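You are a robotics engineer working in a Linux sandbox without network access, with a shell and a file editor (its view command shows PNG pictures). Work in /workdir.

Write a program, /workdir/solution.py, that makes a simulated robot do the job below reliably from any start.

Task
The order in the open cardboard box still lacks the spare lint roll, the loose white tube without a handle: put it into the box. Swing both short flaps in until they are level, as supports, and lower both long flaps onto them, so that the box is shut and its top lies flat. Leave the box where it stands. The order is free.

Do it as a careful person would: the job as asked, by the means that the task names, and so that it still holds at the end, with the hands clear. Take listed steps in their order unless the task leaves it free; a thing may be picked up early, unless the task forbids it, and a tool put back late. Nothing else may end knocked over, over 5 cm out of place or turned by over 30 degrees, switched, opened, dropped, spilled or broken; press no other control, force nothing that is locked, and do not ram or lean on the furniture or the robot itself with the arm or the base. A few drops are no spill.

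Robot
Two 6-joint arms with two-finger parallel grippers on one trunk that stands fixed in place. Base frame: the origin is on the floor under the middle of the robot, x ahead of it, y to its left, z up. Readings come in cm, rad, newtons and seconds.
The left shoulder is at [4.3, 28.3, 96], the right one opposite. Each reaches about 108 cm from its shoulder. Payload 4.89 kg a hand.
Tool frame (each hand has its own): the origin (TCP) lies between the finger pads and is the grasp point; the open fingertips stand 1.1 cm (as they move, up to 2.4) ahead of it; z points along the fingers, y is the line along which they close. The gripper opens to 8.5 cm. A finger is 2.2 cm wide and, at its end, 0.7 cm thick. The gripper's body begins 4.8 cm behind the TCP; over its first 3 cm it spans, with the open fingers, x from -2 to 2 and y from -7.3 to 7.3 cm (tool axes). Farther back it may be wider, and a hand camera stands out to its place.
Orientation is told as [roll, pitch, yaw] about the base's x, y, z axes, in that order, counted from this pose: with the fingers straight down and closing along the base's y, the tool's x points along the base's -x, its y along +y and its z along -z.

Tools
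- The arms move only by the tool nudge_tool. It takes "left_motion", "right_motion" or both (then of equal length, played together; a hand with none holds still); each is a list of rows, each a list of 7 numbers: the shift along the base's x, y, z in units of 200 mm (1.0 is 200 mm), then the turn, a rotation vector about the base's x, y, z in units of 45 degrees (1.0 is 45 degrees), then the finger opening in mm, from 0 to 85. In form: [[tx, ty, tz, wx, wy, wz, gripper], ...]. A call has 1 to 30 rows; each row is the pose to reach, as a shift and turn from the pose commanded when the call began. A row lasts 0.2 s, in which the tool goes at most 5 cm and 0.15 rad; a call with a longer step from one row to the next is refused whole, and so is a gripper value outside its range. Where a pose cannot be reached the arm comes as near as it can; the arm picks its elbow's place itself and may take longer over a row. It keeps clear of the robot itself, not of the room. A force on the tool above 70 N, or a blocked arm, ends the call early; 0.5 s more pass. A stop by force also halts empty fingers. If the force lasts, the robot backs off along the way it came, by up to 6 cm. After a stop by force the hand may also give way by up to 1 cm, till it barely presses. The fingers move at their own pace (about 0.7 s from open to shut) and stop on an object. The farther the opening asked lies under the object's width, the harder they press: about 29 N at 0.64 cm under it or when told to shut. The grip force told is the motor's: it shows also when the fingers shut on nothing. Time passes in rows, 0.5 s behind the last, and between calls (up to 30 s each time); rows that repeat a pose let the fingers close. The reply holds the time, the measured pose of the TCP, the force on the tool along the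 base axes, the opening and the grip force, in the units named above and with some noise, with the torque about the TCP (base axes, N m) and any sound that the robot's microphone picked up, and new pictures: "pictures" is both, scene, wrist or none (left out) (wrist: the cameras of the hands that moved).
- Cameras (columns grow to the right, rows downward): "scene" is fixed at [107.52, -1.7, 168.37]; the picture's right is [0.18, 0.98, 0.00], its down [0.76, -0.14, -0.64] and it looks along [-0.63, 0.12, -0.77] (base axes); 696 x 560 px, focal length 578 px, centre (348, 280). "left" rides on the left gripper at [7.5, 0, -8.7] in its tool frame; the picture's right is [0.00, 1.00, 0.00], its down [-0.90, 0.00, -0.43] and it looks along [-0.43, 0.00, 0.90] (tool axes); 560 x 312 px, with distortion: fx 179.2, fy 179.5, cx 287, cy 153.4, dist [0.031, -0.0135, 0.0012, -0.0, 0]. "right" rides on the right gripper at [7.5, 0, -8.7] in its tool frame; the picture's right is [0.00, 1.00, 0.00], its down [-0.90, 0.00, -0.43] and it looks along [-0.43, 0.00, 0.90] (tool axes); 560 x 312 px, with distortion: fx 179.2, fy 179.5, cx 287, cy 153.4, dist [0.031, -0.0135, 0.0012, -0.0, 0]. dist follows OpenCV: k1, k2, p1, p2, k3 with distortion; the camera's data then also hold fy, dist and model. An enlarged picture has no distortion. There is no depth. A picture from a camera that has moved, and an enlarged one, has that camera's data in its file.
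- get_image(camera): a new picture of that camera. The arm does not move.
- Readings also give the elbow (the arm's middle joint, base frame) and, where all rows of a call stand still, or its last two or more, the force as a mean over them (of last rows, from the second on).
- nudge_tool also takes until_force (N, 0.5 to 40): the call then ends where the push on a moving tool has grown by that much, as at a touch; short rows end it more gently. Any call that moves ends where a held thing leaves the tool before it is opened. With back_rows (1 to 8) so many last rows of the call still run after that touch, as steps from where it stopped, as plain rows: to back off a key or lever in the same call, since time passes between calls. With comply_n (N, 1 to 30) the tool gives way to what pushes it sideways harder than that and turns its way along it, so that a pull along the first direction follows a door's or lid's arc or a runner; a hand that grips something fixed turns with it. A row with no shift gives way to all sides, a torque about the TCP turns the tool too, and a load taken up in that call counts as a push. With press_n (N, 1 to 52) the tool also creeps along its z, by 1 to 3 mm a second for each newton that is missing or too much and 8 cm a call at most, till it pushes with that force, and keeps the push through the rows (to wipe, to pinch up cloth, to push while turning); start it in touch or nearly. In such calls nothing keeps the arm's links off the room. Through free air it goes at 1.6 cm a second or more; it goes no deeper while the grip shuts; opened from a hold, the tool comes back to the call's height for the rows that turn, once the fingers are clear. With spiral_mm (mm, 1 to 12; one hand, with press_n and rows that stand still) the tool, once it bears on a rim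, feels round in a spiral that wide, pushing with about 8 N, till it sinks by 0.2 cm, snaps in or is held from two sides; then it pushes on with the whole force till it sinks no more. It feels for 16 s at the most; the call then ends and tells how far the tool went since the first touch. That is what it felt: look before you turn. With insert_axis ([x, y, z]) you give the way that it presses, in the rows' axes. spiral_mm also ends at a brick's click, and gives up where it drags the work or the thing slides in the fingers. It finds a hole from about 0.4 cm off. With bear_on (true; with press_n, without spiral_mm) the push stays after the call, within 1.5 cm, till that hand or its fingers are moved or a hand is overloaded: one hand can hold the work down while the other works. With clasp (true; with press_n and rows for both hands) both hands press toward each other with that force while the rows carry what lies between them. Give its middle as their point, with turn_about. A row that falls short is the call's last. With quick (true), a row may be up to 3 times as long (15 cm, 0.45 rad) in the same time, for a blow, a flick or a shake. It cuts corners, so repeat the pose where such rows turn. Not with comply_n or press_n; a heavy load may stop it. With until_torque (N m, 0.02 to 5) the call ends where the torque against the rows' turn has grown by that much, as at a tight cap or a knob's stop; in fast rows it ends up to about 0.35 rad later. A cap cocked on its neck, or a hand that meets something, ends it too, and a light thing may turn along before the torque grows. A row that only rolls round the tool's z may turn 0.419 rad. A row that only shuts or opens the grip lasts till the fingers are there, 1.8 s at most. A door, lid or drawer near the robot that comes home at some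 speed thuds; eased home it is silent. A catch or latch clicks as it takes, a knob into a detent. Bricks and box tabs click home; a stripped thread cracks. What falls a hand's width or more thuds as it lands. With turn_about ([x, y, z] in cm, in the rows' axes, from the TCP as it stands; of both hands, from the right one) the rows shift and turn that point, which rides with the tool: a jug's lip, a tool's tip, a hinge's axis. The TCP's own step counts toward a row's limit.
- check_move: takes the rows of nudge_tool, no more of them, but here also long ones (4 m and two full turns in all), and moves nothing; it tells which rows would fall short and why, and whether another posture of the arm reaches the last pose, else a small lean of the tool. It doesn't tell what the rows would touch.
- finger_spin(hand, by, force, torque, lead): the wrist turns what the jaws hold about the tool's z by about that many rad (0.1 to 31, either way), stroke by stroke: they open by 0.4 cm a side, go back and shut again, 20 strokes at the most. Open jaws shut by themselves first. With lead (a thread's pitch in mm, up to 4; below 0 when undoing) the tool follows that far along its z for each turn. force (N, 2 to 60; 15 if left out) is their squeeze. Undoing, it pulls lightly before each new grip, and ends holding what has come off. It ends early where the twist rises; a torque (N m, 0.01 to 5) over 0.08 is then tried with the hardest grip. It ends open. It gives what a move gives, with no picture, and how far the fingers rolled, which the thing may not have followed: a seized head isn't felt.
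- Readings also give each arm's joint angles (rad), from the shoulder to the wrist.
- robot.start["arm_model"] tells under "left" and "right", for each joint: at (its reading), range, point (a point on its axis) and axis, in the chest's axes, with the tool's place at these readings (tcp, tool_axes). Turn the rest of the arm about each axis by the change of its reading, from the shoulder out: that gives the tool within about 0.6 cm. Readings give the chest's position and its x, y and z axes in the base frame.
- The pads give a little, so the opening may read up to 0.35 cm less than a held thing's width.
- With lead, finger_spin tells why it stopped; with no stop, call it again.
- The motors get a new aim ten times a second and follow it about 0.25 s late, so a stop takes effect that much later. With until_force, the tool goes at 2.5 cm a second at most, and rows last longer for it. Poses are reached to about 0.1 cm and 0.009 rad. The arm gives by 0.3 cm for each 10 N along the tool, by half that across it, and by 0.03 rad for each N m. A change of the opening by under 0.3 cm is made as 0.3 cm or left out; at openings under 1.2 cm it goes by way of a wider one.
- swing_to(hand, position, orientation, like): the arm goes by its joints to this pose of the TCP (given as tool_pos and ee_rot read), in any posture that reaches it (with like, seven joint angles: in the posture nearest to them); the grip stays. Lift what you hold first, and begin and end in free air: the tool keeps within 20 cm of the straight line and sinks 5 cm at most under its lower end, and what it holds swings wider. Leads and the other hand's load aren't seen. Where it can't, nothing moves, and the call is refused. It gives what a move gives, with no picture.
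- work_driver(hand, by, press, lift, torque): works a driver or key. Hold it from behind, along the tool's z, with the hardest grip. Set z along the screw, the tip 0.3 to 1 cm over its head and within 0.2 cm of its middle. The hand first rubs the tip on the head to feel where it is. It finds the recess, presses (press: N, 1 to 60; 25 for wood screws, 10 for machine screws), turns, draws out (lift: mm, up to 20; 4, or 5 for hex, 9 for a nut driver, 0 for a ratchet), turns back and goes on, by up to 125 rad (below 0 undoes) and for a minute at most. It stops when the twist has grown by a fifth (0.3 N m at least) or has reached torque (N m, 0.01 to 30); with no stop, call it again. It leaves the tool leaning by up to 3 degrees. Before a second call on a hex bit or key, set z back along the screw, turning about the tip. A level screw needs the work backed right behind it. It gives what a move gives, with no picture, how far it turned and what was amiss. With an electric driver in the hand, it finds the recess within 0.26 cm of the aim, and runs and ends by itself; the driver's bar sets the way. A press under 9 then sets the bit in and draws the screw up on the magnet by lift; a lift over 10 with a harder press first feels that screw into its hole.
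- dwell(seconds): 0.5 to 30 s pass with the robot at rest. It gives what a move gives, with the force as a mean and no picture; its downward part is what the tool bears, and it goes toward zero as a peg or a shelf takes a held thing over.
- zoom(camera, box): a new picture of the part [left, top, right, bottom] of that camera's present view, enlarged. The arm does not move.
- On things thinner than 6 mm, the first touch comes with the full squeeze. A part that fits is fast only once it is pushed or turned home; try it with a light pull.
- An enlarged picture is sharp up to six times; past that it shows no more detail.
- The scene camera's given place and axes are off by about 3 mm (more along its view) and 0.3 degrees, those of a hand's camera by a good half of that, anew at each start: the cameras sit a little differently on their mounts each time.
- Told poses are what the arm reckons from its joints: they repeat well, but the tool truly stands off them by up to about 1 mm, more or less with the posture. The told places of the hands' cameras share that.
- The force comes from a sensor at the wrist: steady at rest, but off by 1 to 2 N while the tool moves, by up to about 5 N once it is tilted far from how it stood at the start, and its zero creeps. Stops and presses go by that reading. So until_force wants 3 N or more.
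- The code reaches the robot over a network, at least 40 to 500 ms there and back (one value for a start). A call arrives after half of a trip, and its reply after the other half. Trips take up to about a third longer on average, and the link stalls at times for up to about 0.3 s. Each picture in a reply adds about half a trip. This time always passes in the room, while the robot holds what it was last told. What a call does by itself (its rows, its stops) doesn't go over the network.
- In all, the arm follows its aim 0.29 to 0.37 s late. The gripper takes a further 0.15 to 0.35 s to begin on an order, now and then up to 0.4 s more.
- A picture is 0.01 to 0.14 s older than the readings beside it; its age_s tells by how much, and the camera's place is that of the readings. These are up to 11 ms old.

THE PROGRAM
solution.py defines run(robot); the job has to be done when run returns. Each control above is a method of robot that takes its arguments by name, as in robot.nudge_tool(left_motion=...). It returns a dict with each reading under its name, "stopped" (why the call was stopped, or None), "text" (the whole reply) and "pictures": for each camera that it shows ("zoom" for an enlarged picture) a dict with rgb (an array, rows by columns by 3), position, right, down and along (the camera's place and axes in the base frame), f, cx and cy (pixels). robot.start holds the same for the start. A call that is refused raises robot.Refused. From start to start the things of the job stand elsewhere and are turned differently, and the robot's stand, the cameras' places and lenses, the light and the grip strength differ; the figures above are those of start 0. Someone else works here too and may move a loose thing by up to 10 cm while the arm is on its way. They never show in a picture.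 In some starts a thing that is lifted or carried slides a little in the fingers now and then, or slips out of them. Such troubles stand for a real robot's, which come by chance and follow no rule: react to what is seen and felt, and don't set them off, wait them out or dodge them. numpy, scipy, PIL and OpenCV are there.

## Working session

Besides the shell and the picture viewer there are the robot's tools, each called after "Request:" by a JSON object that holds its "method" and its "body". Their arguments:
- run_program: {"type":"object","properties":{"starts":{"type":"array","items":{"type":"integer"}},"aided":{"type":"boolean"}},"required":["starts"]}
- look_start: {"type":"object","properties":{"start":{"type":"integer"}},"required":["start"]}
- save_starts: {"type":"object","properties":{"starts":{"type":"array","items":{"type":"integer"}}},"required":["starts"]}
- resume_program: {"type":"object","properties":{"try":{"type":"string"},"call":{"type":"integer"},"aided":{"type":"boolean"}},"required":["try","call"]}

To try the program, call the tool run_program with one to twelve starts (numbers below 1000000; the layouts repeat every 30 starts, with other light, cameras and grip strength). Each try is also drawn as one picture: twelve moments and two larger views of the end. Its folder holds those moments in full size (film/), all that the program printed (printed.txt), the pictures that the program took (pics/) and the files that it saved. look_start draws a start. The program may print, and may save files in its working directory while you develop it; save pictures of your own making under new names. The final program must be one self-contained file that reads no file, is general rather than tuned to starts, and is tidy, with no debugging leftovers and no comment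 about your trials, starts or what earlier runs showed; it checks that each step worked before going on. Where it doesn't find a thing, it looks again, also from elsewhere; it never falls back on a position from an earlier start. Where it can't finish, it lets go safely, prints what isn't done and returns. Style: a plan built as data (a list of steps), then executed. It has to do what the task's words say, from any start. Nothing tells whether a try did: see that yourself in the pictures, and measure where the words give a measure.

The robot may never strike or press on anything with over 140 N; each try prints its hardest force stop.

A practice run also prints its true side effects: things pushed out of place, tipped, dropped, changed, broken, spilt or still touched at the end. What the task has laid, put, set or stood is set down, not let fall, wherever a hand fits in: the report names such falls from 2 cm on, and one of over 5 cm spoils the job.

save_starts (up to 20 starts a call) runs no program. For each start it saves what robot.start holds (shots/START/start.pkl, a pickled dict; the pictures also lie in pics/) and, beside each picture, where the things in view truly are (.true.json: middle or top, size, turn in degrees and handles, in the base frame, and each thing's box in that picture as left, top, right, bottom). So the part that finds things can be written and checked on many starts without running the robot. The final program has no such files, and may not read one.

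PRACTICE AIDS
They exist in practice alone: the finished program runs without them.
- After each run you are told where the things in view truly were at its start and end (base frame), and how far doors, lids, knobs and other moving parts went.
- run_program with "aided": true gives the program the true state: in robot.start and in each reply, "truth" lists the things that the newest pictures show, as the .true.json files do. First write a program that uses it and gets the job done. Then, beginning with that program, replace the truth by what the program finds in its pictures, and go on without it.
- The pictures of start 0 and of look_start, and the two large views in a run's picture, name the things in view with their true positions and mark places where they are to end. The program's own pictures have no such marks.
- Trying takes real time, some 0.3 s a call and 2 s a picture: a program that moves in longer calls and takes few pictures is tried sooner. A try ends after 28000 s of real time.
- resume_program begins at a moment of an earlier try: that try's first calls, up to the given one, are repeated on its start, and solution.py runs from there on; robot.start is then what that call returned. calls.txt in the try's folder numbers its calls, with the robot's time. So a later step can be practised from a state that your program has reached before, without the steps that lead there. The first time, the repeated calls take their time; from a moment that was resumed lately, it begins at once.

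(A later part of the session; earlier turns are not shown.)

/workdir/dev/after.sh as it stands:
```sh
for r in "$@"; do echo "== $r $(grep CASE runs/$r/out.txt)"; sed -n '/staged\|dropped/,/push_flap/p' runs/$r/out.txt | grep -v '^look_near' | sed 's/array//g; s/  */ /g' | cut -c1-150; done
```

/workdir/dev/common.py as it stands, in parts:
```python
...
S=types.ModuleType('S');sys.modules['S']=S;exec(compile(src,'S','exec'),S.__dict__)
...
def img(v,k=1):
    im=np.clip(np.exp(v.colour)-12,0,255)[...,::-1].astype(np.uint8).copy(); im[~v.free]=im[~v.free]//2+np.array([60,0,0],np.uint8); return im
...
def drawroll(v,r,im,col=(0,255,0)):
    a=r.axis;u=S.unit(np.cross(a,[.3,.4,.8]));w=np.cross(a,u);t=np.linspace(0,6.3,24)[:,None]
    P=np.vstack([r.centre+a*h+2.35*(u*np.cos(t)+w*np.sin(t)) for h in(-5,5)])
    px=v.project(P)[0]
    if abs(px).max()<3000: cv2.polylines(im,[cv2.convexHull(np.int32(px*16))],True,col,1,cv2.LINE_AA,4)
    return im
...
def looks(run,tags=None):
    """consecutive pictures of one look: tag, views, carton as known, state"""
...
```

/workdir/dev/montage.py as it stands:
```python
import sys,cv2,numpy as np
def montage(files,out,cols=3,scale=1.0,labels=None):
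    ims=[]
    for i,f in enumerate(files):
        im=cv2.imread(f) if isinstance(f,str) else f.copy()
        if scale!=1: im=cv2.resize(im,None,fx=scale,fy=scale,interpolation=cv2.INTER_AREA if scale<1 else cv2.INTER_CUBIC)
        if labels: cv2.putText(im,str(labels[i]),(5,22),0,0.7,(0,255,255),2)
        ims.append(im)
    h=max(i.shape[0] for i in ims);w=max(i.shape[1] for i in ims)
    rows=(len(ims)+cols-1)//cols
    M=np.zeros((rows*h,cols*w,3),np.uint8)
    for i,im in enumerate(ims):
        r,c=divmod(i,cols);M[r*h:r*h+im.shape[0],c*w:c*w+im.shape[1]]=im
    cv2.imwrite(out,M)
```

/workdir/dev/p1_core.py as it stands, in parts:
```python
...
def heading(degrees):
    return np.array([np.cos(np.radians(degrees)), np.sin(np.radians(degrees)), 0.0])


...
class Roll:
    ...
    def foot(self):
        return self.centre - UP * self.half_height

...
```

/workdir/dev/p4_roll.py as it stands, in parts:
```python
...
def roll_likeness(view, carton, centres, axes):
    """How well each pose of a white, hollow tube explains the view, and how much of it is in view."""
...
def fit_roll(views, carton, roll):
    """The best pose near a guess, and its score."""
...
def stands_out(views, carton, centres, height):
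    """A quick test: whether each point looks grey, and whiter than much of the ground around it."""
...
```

Request:
{"method": "run_program", "body": {"starts": [94,68,69,70,71,73,74,75,78,79], "aided": true}}

```text
start 94: the program ran to its end; ended at 282 s after 109 calls; force stops 0; side effects: none; picture: runs/011_start94/film.png
truly, at the start (base frame, cm): spare lint roll middle [56.8, -27.2, 79.0], turned -41.0 degrees; dispatch carton left flap middle [64.0, 28.1, 102.5], turned to 7.0 degrees (shut -90.0, open 60.0); dispatch carton right flap middle [64.0, -13.9, 102.6], turned to 5.0 degrees (shut -90.0, open 60.0); dispatch carton back flap middle [80.2, 7.0, 103.0], turned to 4.0 degrees (shut -90.0, open 60.0); dispatch carton front flap middle [47.5, 7.0, 103.0], turned to 6.0 degrees (shut -90.0, open 60.0)
truly, at the end (base frame, cm): dispatch carton left flap middle [64.0, 19.3, 94.7], turned to -90.0 degrees (shut -90.0, open 60.0); dispatch carton right flap middle [64.0, -5.4, 94.7], turned to -90.0 degrees (shut -90.0, open 60.0); dispatch carton back flap middle [71.9, 7.0, 95.2], turned to -90.0 degrees (shut -90.0, open 60.0); dispatch carton front flap middle [56.1, 7.0, 95.2], turned to -90.0 degrees (shut -90.0, open 60.0)
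truly, parts that move: dispatch carton left flap turns from -90 (shut) to 60 (open) degrees: 7 at the start, -90 to 7.1 on the way, -90 at the end; dispatch carton right flap turns from -90 (shut) to 60 (open) degrees: 5 at the start, -90 to 5 on the way, -90 at the end; dispatch carton back flap turns from -90 (shut) to 60 (open) degrees: 4 at the start, -90 to 4.1 on the way, -90 at the end; dispatch carton front flap turns from -90 (shut) to 60 (open) degrees: 6 at the start, -90 to 6.1 on the way, -90 at the end; kitchen scale tare button slides from 0 (shut) to 2 (open) mm: -0 at the start, -0 to -0 on the way, -0 at the end
Done: the roll is in the carton and all four flaps lie level.

start 68: the program ran to its end; ended at 172 s after 68 calls; force stops 0; side effects: spare roll was dropped, not set down; spare lint roll was let fall 22 cm into its place; picture: runs/011_start68/film.png
truly, at the start (base frame, cm): spare lint roll middle [62.4, -53.6, 79.0], turned -9.0 degrees; carton top [59.0, 12.0, 74.6], turned -90.0 degrees; dispatch carton left flap middle [59.0, 33.1, 102.5], turned to 7.0 degrees (shut -90.0, open 60.0); dispatch carton right flap middle [59.0, -8.9, 102.6], turned to 5.0 degrees (shut -90.0, open 60.0); dispatch carton back flap middle [75.2, 12.0, 103.0], turned to 4.0 degrees (shut -90.0, open 60.0); dispatch carton front flap middle [42.5, 12.0, 103.0], turned to 6.0 degrees (shut -90.0, open 60.0)
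truly, at the end (base frame, cm): dispatch carton left flap middle [59.0, 24.3, 94.7], turned to -90.0 degrees (shut -90.0, open 60.0); dispatch carton right flap middle [59.0, -0.4, 94.7], turned to -90.0 degrees (shut -90.0, open 60.0); dispatch carton back flap middle [66.9, 12.0, 95.2], turned to -90.0 degrees (shut -90.0, open 60.0); dispatch carton front flap middle [51.1, 12.0, 95.2], turned to -90.0 degrees (shut -90.0, open 60.0)
truly, parts that move: dispatch carton left flap turns from -90 (shut) to 60 (open) degrees: 7 at the start, -90 to 7 on the way, -90 at the end; dispatch carton right flap turns from -90 (shut) to 60 (open) degrees: 5 at the start, -90 to 5 on the way, -90 at the end; dispatch carton back flap turns from -90 (shut) to 60 (open) degrees: 4 at the start, -90 to 4 on the way, -90 at the end; dispatch carton front flap turns from -90 (shut) to 60 (open) degrees: 6 at the start, -90 to 6.1 on the way, -90 at the end; kitchen scale tare button slides from 0 (shut) to 2 (open) mm: -0 at the start, -0 to -0 on the way, -0 at the end
Done: the roll is in the carton and all four flaps lie level.

start 69: the program ran to its end; ended at 358 s after 149 calls; force stops 0; side effects: none; picture: runs/011_start69/film.png
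truly, at the start (base frame, cm): spare lint roll middle [52.4, -22.0, 79.0], turned -35.0 degrees; carton top [59.0, 17.0, 74.6], turned -90.0 degrees; dispatch carton left flap middle [59.0, 38.1, 102.5], turned to 7.0 degrees (shut -90.0, open 60.0); dispatch carton right flap middle [59.0, -3.9, 102.6], turned to 5.0 degrees (shut -90.0, open 60.0); dispatch carton back flap middle [75.2, 17.0, 103.0], turned to 4.0 degrees (shut -90.0, open 60.0); dispatch carton front flap middle [42.5, 17.0, 103.0], turned to 6.0 degrees (shut -90.0, open 60.0)
truly, at the end (base frame, cm): dispatch carton left flap middle [59.0, 29.4, 94.7], turned to -90.0 degrees (shut -90.0, open 60.0); dispatch carton right flap middle [59.0, 4.7, 94.7], turned to -90.0 degrees (shut -90.0, open 60.0); dispatch carton back flap middle [66.9, 17.0, 95.2], turned to -90.0 degrees (shut -90.0, open 60.0); dispatch carton front flap middle [51.1, 17.0, 95.2], turned to -90.0 degrees (shut -90.0, open 60.0)
truly, parts that move: dispatch carton left flap turns from -90 (shut) to 60 (open) degrees: 7 at the start, -90 to 7 on the way, -90 at the end; dispatch carton right flap turns from -90 (shut) to 60 (open) degrees: 5 at the start, -90 to 5 on the way, -90 at the end; dispatch carton back flap turns from -90 (shut) to 60 (open) degrees: 4 at the start, -90 to 4.1 on the way, -90 at the end; dispatch carton front flap turns from -90 (shut) to 60 (open) degrees: 6 at the start, -90 to 6.1 on the way, -90 at the end; kitchen scale tare button slides from 0 (shut) to 2 (open) mm: -0 at the start, -0 to -0 on the way, -0 at the end
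Done: the roll is in the carton and all four flaps lie level.

start 70: the program ran to its end; ended at 287 s after 111 calls; force stops 0; side effects: none; picture: runs/011_start70/film.png
truly, at the start (base frame, cm): spare lint roll middle [60.8, -43.2, 79.0], turned -31.0 degrees; carton top [59.0, 7.0, 74.6], turned -90.0 degrees; dispatch carton left flap middle [59.0, 28.2, 102.5], turned to 7.0 degrees (shut -90.0, open 60.0); dispatch carton right flap middle [59.0, -13.9, 102.6], turned to 5.0 degrees (shut -90.0, open 60.0); dispatch carton back flap middle [75.2, 7.0, 103.0], turned to 4.0 degrees (shut -90.0, open 60.0); dispatch carton front flap middle [42.5, 7.0, 103.0], turned to 6.0 degrees (shut -90.0, open 60.0)
truly, at the end (base frame, cm): dispatch carton left flap middle [59.0, 19.3, 94.8], turned to -90.0 degrees (shut -90.0, open 60.0); dispatch carton right flap middle [59.0, -5.4, 94.8], turned to -90.0 degrees (shut -90.0, open 60.0); dispatch carton back flap middle [66.9, 7.0, 95.2], turned to -90.0 degrees (shut -90.0, open 60.0); dispatch carton front flap middle [51.1, 7.0, 95.2], turned to -90.0 degrees (shut -90.0, open 60.0)
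truly, parts that move: dispatch carton left flap turns from -90 (shut) to 60 (open) degrees: 7 at the start, -90 to 7 on the way, -90 at the end; dispatch carton right flap turns from -90 (shut) to 60 (open) degrees: 5 at the start, -90 to 5 on the way, -90 at the end; dispatch carton back flap turns from -90 (shut) to 60 (open) degrees: 4 at the start, -90 to 4 on the way, -90 at the end; dispatch carton front flap turns from -90 (shut) to 60 (open) degrees: 6 at the start, -90 to 6.1 on the way, -90 at the end; kitchen scale tare button slides from 0 (shut) to 2 (open) mm: -0 at the start, -0 to -0 on the way, -0 at the end
Done: the roll is in the carton and all four flaps lie level.

start 71: the program ran to its end; ended at 309 s after 111 calls; force stops 0; side effects: none; picture: runs/011_start71/film.png
truly, at the start (base frame, cm): spare lint roll middle [73.8, -35.5, 79.0], turned -61.0 degrees; carton top [59.0, 17.0, 74.6], turned -90.0 degrees; dispatch carton left flap middle [59.0, 38.1, 102.5], turned to 7.0 degrees (shut -90.0, open 60.0); dispatch carton right flap middle [59.0, -3.9, 102.6], turned to 5.0 degrees (shut -90.0, open 60.0); dispatch carton back flap middle [75.2, 17.0, 103.0], turned to 4.0 degrees (shut -90.0, open 60.0); dispatch carton front flap middle [42.5, 17.0, 103.0], turned to 6.0 degrees (shut -90.0, open 60.0)
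truly, at the end (base frame, cm): dispatch carton left flap middle [59.0, 29.3, 94.7], turned to -90.0 degrees (shut -90.0, open 60.0); dispatch carton right flap middle [59.0, 4.6, 94.7], turned to -90.0 degrees (shut -90.0, open 60.0); dispatch carton back flap middle [66.9, 17.0, 95.2], turned to -90.0 degrees (shut -90.0, open 60.0); dispatch carton front flap middle [51.1, 17.0, 95.2], turned to -90.0 degrees (shut -90.0, open 60.0)
truly, parts that move: dispatch carton left flap turns from -90 (shut) to 60 (open) degrees: 7 at the start, -90 to 7.1 on the way, -90 at the end; dispatch carton right flap turns from -90 (shut) to 60 (open) degrees: 5 at the start, -90 to 5 on the way, -90 at the end; dispatch carton back flap turns from -90 (shut) to 60 (open) degrees: 4 at the start, -90 to 4.1 on the way, -90 at the end; dispatch carton front flap turns from -90 (shut) to 60 (open) degrees: 6 at the start, -90 to 6.1 on the way, -90 at the end; kitchen scale tare button slides from 0 (shut) to 2 (open) mm: -0 at the start, -0 to -0 on the way, -0 at the end
Done: the roll is in the carton and all four flaps lie level.

start 73: the program ran to its end; ended at 233 s after 89 calls; force stops 0; side effects: none; picture: runs/011_start73/film.png
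truly, at the start (base frame, cm): spare lint roll middle [54.0, -36.0, 79.0], turned -41.0 degrees; carton top [59.0, 12.0, 74.6], turned -90.0 degrees; dispatch carton left flap middle [59.0, 33.1, 102.5], turned to 7.0 degrees (shut -90.0, open 60.0); dispatch carton right flap middle [59.0, -8.9, 102.6], turned to 5.0 degrees (shut -90.0, open 60.0); dispatch carton back flap middle [75.2, 12.0, 103.0], turned to 4.0 degrees (shut -90.0, open 60.0); dispatch carton front flap middle [42.5, 12.0, 103.0], turned to 6.0 degrees (shut -90.0, open 60.0)
truly, at the end (base frame, cm): dispatch carton left flap middle [59.0, 24.3, 94.7], turned to -90.0 degrees (shut -90.0, open 60.0); dispatch carton right flap middle [59.0, -0.4, 94.7], turned to -90.0 degrees (shut -90.0, open 60.0); dispatch carton back flap middle [66.9, 12.0, 95.2], turned to -90.0 degrees (shut -90.0, open 60.0); dispatch carton front flap middle [51.1, 12.0, 95.2], turned to -90.0 degrees (shut -90.0, open 60.0)
truly, parts that move: dispatch carton left flap turns from -90 (shut) to 60 (open) degrees: 7 at the start, -90 to 7 on the way, -90 at the end; dispatch carton right flap turns from -90 (shut) to 60 (open) degrees: 5 at the start, -90 to 5 on the way, -90 at the end; dispatch carton back flap turns from -90 (shut) to 60 (open) degrees: 4 at the start, -90 to 4 on the way, -90 at the end; dispatch carton front flap turns from -90 (shut) to 60 (open) degrees: 6 at the start, -90 to 6.1 on the way, -90 at the end; kitchen scale tare button slides from 0 (shut) to 2 (open) mm: -0 at the start, -0 to -0 on the way, -0 at the end
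Done: the roll is in the carton and all four flaps lie level.

start 74: the program ran to its end; ended at 265 s after 106 calls; force stops 0; side effects: none; picture: runs/011_start74/film.png
truly, at the start (base frame, cm): spare lint roll middle [74.9, -32.3, 79.0], turned 157.0 degrees; carton top [64.0, 12.0, 74.6], turned -90.0 degrees; dispatch carton left flap middle [64.0, 33.1, 102.5], turned to 7.0 degrees (shut -90.0, open 60.0); dispatch carton right flap middle [64.0, -8.9, 102.6], turned to 5.0 degrees (shut -90.0, open 60.0); dispatch carton back flap middle [80.2, 12.0, 103.0], turned to 4.0 degrees (shut -90.0, open 60.0); dispatch carton front flap middle [47.5, 12.0, 103.0], turned to 6.0 degrees (shut -90.0, open 60.0)
truly, at the end (base frame, cm): dispatch carton left flap middle [64.0, 24.3, 94.8], turned to -90.0 degrees (shut -90.0, open 60.0); dispatch carton right flap middle [64.0, -0.4, 94.8], turned to -90.0 degrees (shut -90.0, open 60.0); dispatch carton back flap middle [71.9, 12.0, 95.2], turned to -90.0 degrees (shut -90.0, open 60.0); dispatch carton front flap middle [56.1, 12.0, 95.2], turned to -90.0 degrees (shut -90.0, open 60.0)
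truly, parts that move: dispatch carton left flap turns from -90 (shut) to 60 (open) degrees: 7 at the start, -90 to 7 on the way, -90 at the end; dispatch carton right flap turns from -90 (shut) to 60 (open) degrees: 5 at the start, -90 to 5 on the way, -90 at the end; dispatch carton back flap turns from -90 (shut) to 60 (open) degrees: 4 at the start, -90 to 4 on the way, -90 at the end; dispatch carton front flap turns from -90 (shut) to 60 (open) degrees: 6 at the start, -90 to 6.1 on the way, -90 at the end; kitchen scale tare button slides from 0 (shut) to 2 (open) mm: -0 at the start, -0 to -0 on the way, -0 at the end
Done: the roll is in the carton and all four flaps lie level.

start 75: the program ran to its end; ended at 282 s after 110 calls; force stops 0; side effects: none; picture: runs/011_start75/film.png
truly, at the start (base frame, cm): spare lint roll middle [62.9, -31.3, 79.0], turned 118.0 degrees; carton top [59.0, 12.0, 74.6], turned -90.0 degrees; dispatch carton left flap middle [59.0, 33.1, 102.5], turned to 7.0 degrees (shut -90.0, open 60.0); dispatch carton right flap middle [59.0, -8.9, 102.6], turned to 5.0 degrees (shut -90.0, open 60.0); dispatch carton back flap middle [75.2, 12.0, 103.0], turned to 4.0 degrees (shut -90.0, open 60.0); dispatch carton front flap middle [42.5, 12.0, 103.0], turned to 6.0 degrees (shut -90.0, open 60.0)
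truly, at the end (base frame, cm): dispatch carton left flap middle [59.0, 24.3, 94.7], turned to -90.0 degrees (shut -90.0, open 60.0); dispatch carton right flap middle [59.0, -0.4, 94.7], turned to -90.0 degrees (shut -90.0, open 60.0); dispatch carton back flap middle [66.9, 12.0, 95.2], turned to -90.0 degrees (shut -90.0, open 60.0); dispatch carton front flap middle [51.1, 12.0, 95.2], turned to -90.0 degrees (shut -90.0, open 60.0)
truly, parts that move: dispatch carton left flap turns from -90 (shut) to 60 (open) degrees: 7 at the start, -90 to 7 on the way, -90 at the end; dispatch carton right flap turns from -90 (shut) to 60 (open) degrees: 5 at the start, -90 to 5 on the way, -90 at the end; dispatch carton back flap turns from -90 (shut) to 60 (open) degrees: 4 at the start, -90 to 4 on the way, -90 at the end; dispatch carton front flap turns from -90 (shut) to 60 (open) degrees: 6 at the start, -90 to 6.1 on the way, -90 at the end; kitchen scale tare button slides from 0 (shut) to 2 (open) mm: -0 at the start, -0 to -0 on the way, -0 at the end
Done: the roll is in the carton and all four flaps lie level.

start 78: the program ran to its end; ended at 266 s after 118 calls; force stops 0; side effects: none; picture: runs/011_start78/film.png
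truly, at the start (base frame, cm): spare lint roll middle [60.6, -22.4, 79.0], turned -56.0 degrees; dispatch carton left flap middle [64.0, 33.1, 102.5], turned to 7.0 degrees (shut -90.0, open 60.0); dispatch carton right flap middle [64.0, -8.9, 102.6], turned to 5.0 degrees (shut -90.0, open 60.0); dispatch carton back flap middle [80.2, 12.0, 103.0], turned to 4.0 degrees (shut -90.0, open 60.0); dispatch carton front flap middle [47.5, 12.0, 103.0], turned to 6.0 degrees (shut -90.0, open 60.0)
truly, at the end (base frame, cm): spare lint roll middle [51.0, -0.8, 99.9], turned -59.0 degrees; carton top [64.0, 12.0, 74.6], turned -90.0 degrees; dispatch carton left flap middle [64.0, 33.1, 102.5], turned to 7.0 degrees (shut -90.0, open 60.0); dispatch carton right flap middle [64.0, -0.4, 94.7], turned to -90.0 degrees (shut -90.0, open 60.0); dispatch carton back flap middle [80.2, 12.0, 103.0], turned to 4.0 degrees (shut -90.0, open 60.0); dispatch carton front flap middle [47.5, 12.0, 103.0], turned to 6.2 degrees (shut -90.0, open 60.0)
truly, parts that move: dispatch carton left flap turns from -90 (shut) to 60 (open) degrees: 7 at the start, 7 to 7 on the way, 7 at the end; dispatch carton right flap turns from -90 (shut) to 60 (open) degrees: 5 at the start, -90 to 5 on the way, -90 at the end; dispatch carton back flap turns from -90 (shut) to 60 (open) degrees: 4 at the start, 4 to 4 on the way, 4 at the end; dispatch carton front flap turns from -90 (shut) to 60 (open) degrees: 6 at the start, 6 to 6.2 on the way, 6.2 at the end; kitchen scale tare button slides from 0 (shut) to 2 (open) mm: -0 at the start, -0 to -0 on the way, -0 at the end
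Stopped: the roll is nowhere to be seen.
Not done: put the roll into the carton; look the carton over; swing in the other short flap; lower the far long flap; lower the near long flap; move the hands clear

start 79: the program ran to its end; ended at 290 s after 109 calls; force stops 0; side effects: none; picture: runs/011_start79/film.png
truly, at the start (base frame, cm): spare lint roll middle [73.1, -26.7, 79.0], turned 135.0 degrees; carton top [64.0, 7.0, 74.6], turned -90.0 degrees; dispatch carton left flap middle [64.0, 28.1, 102.5], turned to 7.0 degrees (shut -90.0, open 60.0); dispatch carton right flap middle [64.0, -13.9, 102.6], turned to 5.0 degrees (shut -90.0, open 60.0); dispatch carton back flap middle [80.2, 7.0, 103.0], turned to 4.0 degrees (shut -90.0, open 60.0); dispatch carton front flap middle [47.5, 7.0, 103.0], turned to 6.0 degrees (shut -90.0, open 60.0)
truly, at the end (base frame, cm): dispatch carton left flap middle [64.0, 19.3, 94.7], turned to -90.0 degrees (shut -90.0, open 60.0); dispatch carton right flap middle [64.0, -5.4, 94.7], turned to -90.0 degrees (shut -90.0, open 60.0); dispatch carton back flap middle [71.9, 7.0, 95.2], turned to -90.0 degrees (shut -90.0, open 60.0); dispatch carton front flap middle [56.1, 7.0, 95.2], turned to -90.0 degrees (shut -90.0, open 60.0)
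truly, parts that move: dispatch carton left flap turns from -90 (shut) to 60 (open) degrees: 7 at the start, -90 to 7.1 on the way, -90 at the end; dispatch carton right flap turns from -90 (shut) to 60 (open) degrees: 5 at the start, -90 to 5 on the way, -90 at the end; dispatch carton back flap turns from -90 (shut) to 60 (open) degrees: 4 at the start, -90 to 4.1 on the way, -90 at the end; dispatch carton front flap turns from -90 (shut) to 60 (open) degrees: 6 at the start, -90 to 6.1 on the way, -90 at the end; kitchen scale tare button slides from 0 (shut) to 2 (open) mm: -0 at the start, -0 to -0 on the way, -0 at the end
Done: the roll is in the carton and all four flaps lie level.
```

```bash
cd /workdir && sh dev/after.sh 011_start78 011_start69 011_start74 | grep -v '^inspect' | cut -c1-130; for i in 94 68 70 71 73 75 79; do echo == $i; grep -E '^!  stop|^take|^deliver' runs/011_start$i/out.txt | cut -c1-120; done
```

```text
== 011_start78 CASE [('UF', 0, -11, 0)]
 staged Roll(centre=([52.9, -0.6, 99.9]), axis=([0., 0., 1.]))
 cands [('U', 0.67, [51.0, -1.2, 99.9]), ('L', 0.54, [89.3, -48.9, 75.7])]
search t 95.2 n 40 -> (([51. , -1.2, 99.9]), ([0., 0., 1.])) TRUE [51.0, -0.8, 99.9] 
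 cands [('L', 0.52, [50.4, -15.1, 75.8]), ('L', 0.37, [51.3, 1.2, 97.5])]
take t 110.0 n 43 -> False TRUE [51.0, -0.8, 99.9] 
 cands [('U', 0.67, [51.0, -1.2, 99.9]), ('L', 0.54, [89.8, -49.0, 75.7])]
 cands [('L', 0.56, [50.8, 48.8, 75.5]), ('L', 0.56, [88.9, -48.2, 76.3])]
 cands [('U', 0.75, [50.9, -0.8, 99.8]), ('L', 0.52, [88.0, -34.0, 76.3])]
 cands [('L', 0.54, [92.6, -49.0, 76.3]), ('L', 0.52, [86.9, 54.4, 76.9])]
 cands [('L', 0.54, [81.3, -74.4, 76.3]), ('L', 0.48, [85.0, -71.5, 75.9])]
 cands [('U', 0.66, [85.8, -39.7, 78.8]), ('L', 0.62, [51.9, 38.0, 76.0])]
search t 153.2 n 65 -> (([ 85.8, -39.7, 78.8]), ([0., 0., 1.])) TRUE [51.0, -0.8, 99.9] 
 cands [('L', 0.62, [85.4, -46.1, 76.3]), ('L', 0.59, [85.4, -38.0, 76.9])]
take t 160.5 n 68 -> False TRUE [51.0, -0.8, 99.9] 
 cands [('U', 0.66, [51.0, -1.2, 99.9]), ('L', 0.55, [89.9, -49.1, 75.7])]
 cands [('L', 0.56, [88.7, -48.1, 76.4]), ('L', 0.54, [48.2, 73.0, 76.1])]
 cands [('U', 0.74, [50.8, -0.8, 99.8]), ('L', 0.52, [88.2, -34.1, 76.2])]
 cands [('L', 0.55, [93.0, -49.5, 75.9]), ('L', 0.54, [87.1, 54.3, 76.7])]
 cands [('L', 0.53, [81.4, -74.5, 76.1]), ('L', 0.48, [84.8, -71.4, 76.2])]
 cands [('U', 0.66, [85.6, -39.1, 79.3]), ('L', 0.61, [51.9, 38.1, 76.2])]
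search t 205.8 n 90 -> (([ 84.7, -35.4, 79.5]), ([0., 0., 1.])) TRUE [51.0, -0.8, 99.9] 
 cands [('L', 0.54, [85.3, -45.3, 76.5]), ('L', 0.5, [88.5, -34.7, 76.6])]
take t 213.0 n 93 -> False TRUE [51.0, -0.8, 99.9] 
 cands [('U', 0.66, [51.0, -1.2, 99.9]), ('L', 0.55, [89.7, -48.8, 75.9])]
 cands [('L', 0.57, [89.3, -49.0, 75.7]), ('L', 0.53, [48.3, 73.1, 76.1])]
 cands [('U', 0.75, [50.9, -0.8, 99.9]), ('L', 0.52, [88.1, -34.1, 76.2])]
 cands [('L', 0.53, [87.0, 54.3, 76.7]), ('L', 0.5, [92.2, -48.1, 76.8])]
 cands [('L', 0.54, [81.3, -74.4, 76.3]), ('L', 0.48, [51.3, -15.9, 76.0])]
 cands [('U', 0.67, [85.7, -39.5, 78.9]), ('U', 0.62, [84.8, -36.2, 79.1])]
 cands [('L', 0.57, [88.2, -49.1, 76.4]), ('L', 0.56, [51.9, -14.3, 76.4])]
search t 262.2 n 117 -> None TRUE [51.0, -0.8, 99.9] 
== 011_start69 CASE [('L', 20, 6, 1.0)]
 staged Roll(centre=([65.1, -8.4, 76.4]), axis=([0.9, 0.3, 0. ]))
 cands [('L', 0.93, [64.4, -7.5, 77.1]), ('U', 0.53, [90.9, -31.3, 78.6])]
search t 123.2 n 58 -> (([64.4, -7.5, 77.1]), ([0.9, 0.3, 0. ])) TRUE [64.4, -7.5, 76.3] 
 grasp (([62.4, -9.7, 78.6]), 44.0, 5.6)
 cands [('L', 0.94, [64.7, -7.4, 76.5]), ('L', 0.5, [47.9, -12.6, 76.5])]
 grasp (([62.9, -9.7, 78. ]), 44.0, 5.6)
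 cands [('L', 0.98, [64.7, -7.4, 76.4]), ('L', 0.56, [62.7, -8.1, 76.5])]
 grasp (([62.8, -9.7, 77.9]), 44.0, 5.6)
 cands [('L', 0.69, [64.7, -6.7, 76.0]), ('L', 0.41, [62.2, -7.5, 76.0])]
 grasp (([62.6, -8.8, 77.5]), 44.0, 5.6)
 cands [('L', 0.92, [64.6, -7.4, 76.5]), ('L', 0.67, [51.6, -2.0, 97.0])]
 grasp (([62.8, -9.7, 78. ]), 44.0, 5.6)
 cands [('L', 0.93, [64.6, -7.2, 76.3]), ('L', 0.51, [63.0, -6.8, 75.7])]
 grasp (([62.8, -9.5, 77.8]), 44.0, 5.6)
 cands [('L', 0.68, [64.7, -6.3, 75.6]), ('U', 0.35, [69.5, -4.5, 78.6])]
 grasp (([62.6, -8.4, 77.1]), 44.0, 5.6)
 cands [('L', 0.92, [65.4, -6.4, 75.8]), ('L', 0.64, [63.8, -7.8, 76.8])]
 grasp (([63.5, -8.6, 77.3]), 44.0, 5.6)
 cands [('L', 0.96, [64.7, -7.4, 76.3]), ('L', 0.78, [66.5, -3.9, 74.8])]
 grasp (([62.8, -9.7, 77.8]), 44.0, 5.6)
 cands [('L', 0.7, [64.8, -6.6, 75.8]), ('U', 0.34, [61.7, -6.3, 77.7])]
 grasp (([62.7, -8.7, 77.3]), 44.0, 5.6)
 cands [('L', 0.92, [64.7, -7.5, 76.6]), ('L', 0.58, [52.0, 1.8, 97.2])]
 grasp (([62.8, -9.8, 78.1]), 44.0, 5.6)
 cands [('L', 0.96, [64.7, -7.5, 76.5]), ('L', 0.55, [62.6, -8.4, 76.8])]
 grasp (([62.9, -9.8, 78. ]), 44.0, 5.6)
 cands [('L', 0.73, [64.7, -7.0, 76.3]), ('L', 0.41, [62.2, -7.7, 76.3])]
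take t 196.7 n 89 -> True TRUE [64.4, -7.5, 76.2] 
! stop: deliver 90 200.3 [63.85, -12.42, 98.03] stopped in row 9 (right hand): the held thing left the tool; the commanded pose 
! deliver 90 200.3 heard thud
deliver t 202.4 n 91 -> (False, False) TRUE [64.3, -6.6, 76.3] 
 cands [('L', 0.96, [64.4, -6.6, 77.6]), ('U', 0.54, [90.9, -31.3, 78.6])]
search t 206.3 n 98 -> (([64.4, -6.6, 77.6]), ([1. , 0.1, 0. ])) TRUE [64.3, -6.6, 76.3] 
 grasp (([64.5, -8.1, 79.1]), 44.0, 5.6)
 cands [('L', 0.99, [64.8, -6.3, 76.5]), ('L', 0.65, [63.0, -1.1, 97.5])]
 grasp (([62.5, -8.1, 78. ]), 44.0, 5.6)
 cands [('L', 0.95, [64.6, -6.2, 76.4]), ('L', 0.52, [62.4, -6.6, 76.6])]
 grasp (([62.3, -8. , 77.9]), 44.0, 5.6)
 cands [('L', 0.67, [64.7, -5.5, 75.6]), ('L', 0.6, [67.4, -4.3, 75.1])]
take t 230.2 n 105 -> True TRUE [64.3, -6.1, 76.3] 
 cands [('L', 0.94, [67.0, 23.6, 77.8]), ('L', 0.56, [70.3, 20.5, 77.9])]
deliver t 273.9 n 118 -> (True, True) TRUE [65.5, 23.1, 78.7] 
! push_flap 125 297.9 heard thud
== 011_start74 CASE [('DROP', 0, 0, -24)]
 dropped
 cands []
 cands [('U', 0.83, [64.3, -12.4, 79.2]), ('L', 0.59, [85.6, -37.1, 76.0])]
search t 81.4 n 38 -> (([ 64.3, -12.4, 79.2]), ([0., 0., 1.])) TRUE [64.3, -12.1, 79.0] 
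 grasp (([ 64.3, -12.4, 82.2]), 30.0, 8.5)
 cands [('U', 0.89, [64.6, -11.5, 78.5]), ('L', 0.58, [52.5, -15.4, 75.1])]
 grasp (([ 64.6, -11.5, 81.5]), 30.0, 8.5)
 cands [('U', 0.96, [64.6, -11.9, 78.9]), ('U', 0.74, [53.4, -16.9, 81.0])]
 grasp (([ 64.6, -11.9, 81.9]), 30.0, 8.5)
 cands [('U', 1.0, [64.5, -11.9, 79.1]), ('U', 0.63, [52.9, -15.1, 79.6])]
take t 107.0 n 45 -> True TRUE [64.5, -12.1, 79.0] 
deliver t 120.0 n 50 -> (False, False) TRUE [64.1, -23.6, 79.0] 
 cands [('U', 0.85, [64.1, -23.7, 79.2]), ('L', 0.59, [85.6, -37.1, 76.0])]
search t 124.0 n 57 -> (([ 64.1, -23.7, 79.2]), ([0., 0., 1.])) TRUE [64.1, -23.6, 79.0] 
 cands [('U', 0.96, [64.3, -23.7, 79.2]), ('L', 0.48, [49.2, -12.0, 76.7])]
 cands [('U', 0.96, [64.4, -23.7, 78.8]), ('L', 0.47, [52.3, -30.3, 77.3])]
 cands [('U', 0.92, [64.4, -23.7, 78.8]), ('L', 0.69, [67.3, -24.9, 76.9])]
take t 147.4 n 64 -> True TRUE [64.1, -23.6, 79.0] 
 cands [('U', 0.67, [69.8, 15.8, 81.0]), ('L', 0.51, [51.8, 17.7, 78.2])]
deliver t 180.2 n 75 -> (True, True) TRUE [69.4, 15.6, 81.4] 
push_flap t 206.8 n 84 (1, 4.5) -> True [ 64.2 11.9 95.2 -0.1 31.4 40.8 21.2 15.4 3.5 -90. 7. -90. ]
== 94
take t 68.2 n 26  -> True TRUE [56.8, -27.1, 79.0] 
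take t 117.4 n 47  -> True TRUE [66.7, -15.7, 79.0] 
deliver t 130.8 n 52  -> (False, False) TRUE [63.9, -27.9, 79.0] 
take t 158.8 n 66  -> True TRUE [63.9, -27.8, 79.0] 
deliver t 193.9 n 78  -> (True, True) TRUE [68.0, 11.5, 81.3] 
== 68
take t 67.1 n 26  -> True TRUE [62.4, -53.6, 79.0] 
== 70
take t 66.5 n 26  -> True TRUE [60.8, -43.2, 79.0] 
take t 112.2 n 46  -> True TRUE [61.4, -34.4, 76.3] 
take t 156.8 n 67  -> True TRUE [53.1, -17.9, 76.2] 
deliver t 201.8 n 80  -> (True, True) TRUE [64.9, 11.7, 78.8] 
== 71
take t 73.2 n 26  -> True TRUE [73.8, -35.3, 79.0] 
take t 119.1 n 45  -> True TRUE [61.8, -23.9, 76.3] 
take t 169.2 n 66  -> True TRUE [62.9, 4.7, 97.2] 
deliver t 217.2 n 80  -> (True, True) TRUE [62.6, 22.0, 78.7] 
== 73
take t 64.3 n 26  -> True TRUE [54.0, -36.1, 79.0] 
take t 102.9 n 45  -> True TRUE [65.4, -25.2, 76.3] 
deliver t 149.6 n 58  -> (True, True) TRUE [63.2, 16.9, 78.8] 
== 75
take t 65.5 n 26  -> True TRUE [62.9, -31.1, 79.0] 
take t 105.8 n 45  -> True TRUE [62.1, -29.2, 76.3] 
take t 151.3 n 66  -> True TRUE [58.9, -13.4, 76.3] 
deliver t 196.8 n 79  -> (True, True) TRUE [61.6, 18.5, 78.8] 
== 79
take t 67.9 n 26  -> True TRUE [73.1, -26.8, 79.0] 
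take t 105.9 n 44  -> True TRUE [62.1, -34.4, 76.3] 
take t 156.9 n 65  -> True TRUE [75.2, -5.5, 97.2] 
deliver t 202.5 n 78  -> (True, True) TRUE [70.5, 10.1, 78.8] 
```

```bash
cd /workdir/dev && python3 - <<'EOF'
from common import *
ims=[];lab=[]
L=list(looks('/workdir/runs/011_start78',['look_near']))
tag,V,c,st=L[3];v=V['right'];r=S.Roll(np.array([51,-.8,99.9]),S.UP)
print(st['right_tool_pos'],st['right_ee_rot'],S.roll_likeness(v,c,r.centre[None],r.axis[None]),S.fit_roll([v],c,r),S.stands_out([v],c,r.foot[None]+S.UP*1.5,1.5))
ims.append(drawroll(v,r,img(v)));lab.append('78 close')
L=list(looks('/workdir/runs/011_start74',['look_near']))
tag,V,c,st=L[5];v=V['right'];ims.append(drawroll(v,S.Roll(np.array([53.4,-16.9,81.0]),S.UP),img(v),(0,0,255)));lab.append('74 false')
L=list(looks('/workdir/runs/011_start69',['look_near']))
tag,V,c,st=L[8];v=V['right'];ims.append(drawroll(v,S.Roll(np.array([64.7,-7.4,76.4]),S.heading(20)),img(v)));lab.append('69 last look')
L=list(looks('/workdir/runs/011_start78',['search']))
tag,V,c,st=L[8];v=list(V.values())[0];ims.append(drawroll(v,S.Roll(np.array([85.8,-39.7,78.8]),S.UP),img(v),(0,0,255)));lab.append('78 false')
montage(ims,'../pics/m0.png',2,1.2,lab)
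EOF
```

```text
[51.02, -1.13, 118.82] [-0.002, 0.002, 0.0] (array([0.58]), array([0.89])) (Roll(centre=array([51. , -0.9, 99.7]), axis=array([0., 0., 1.])), 0.6075922087285536) [False]
```

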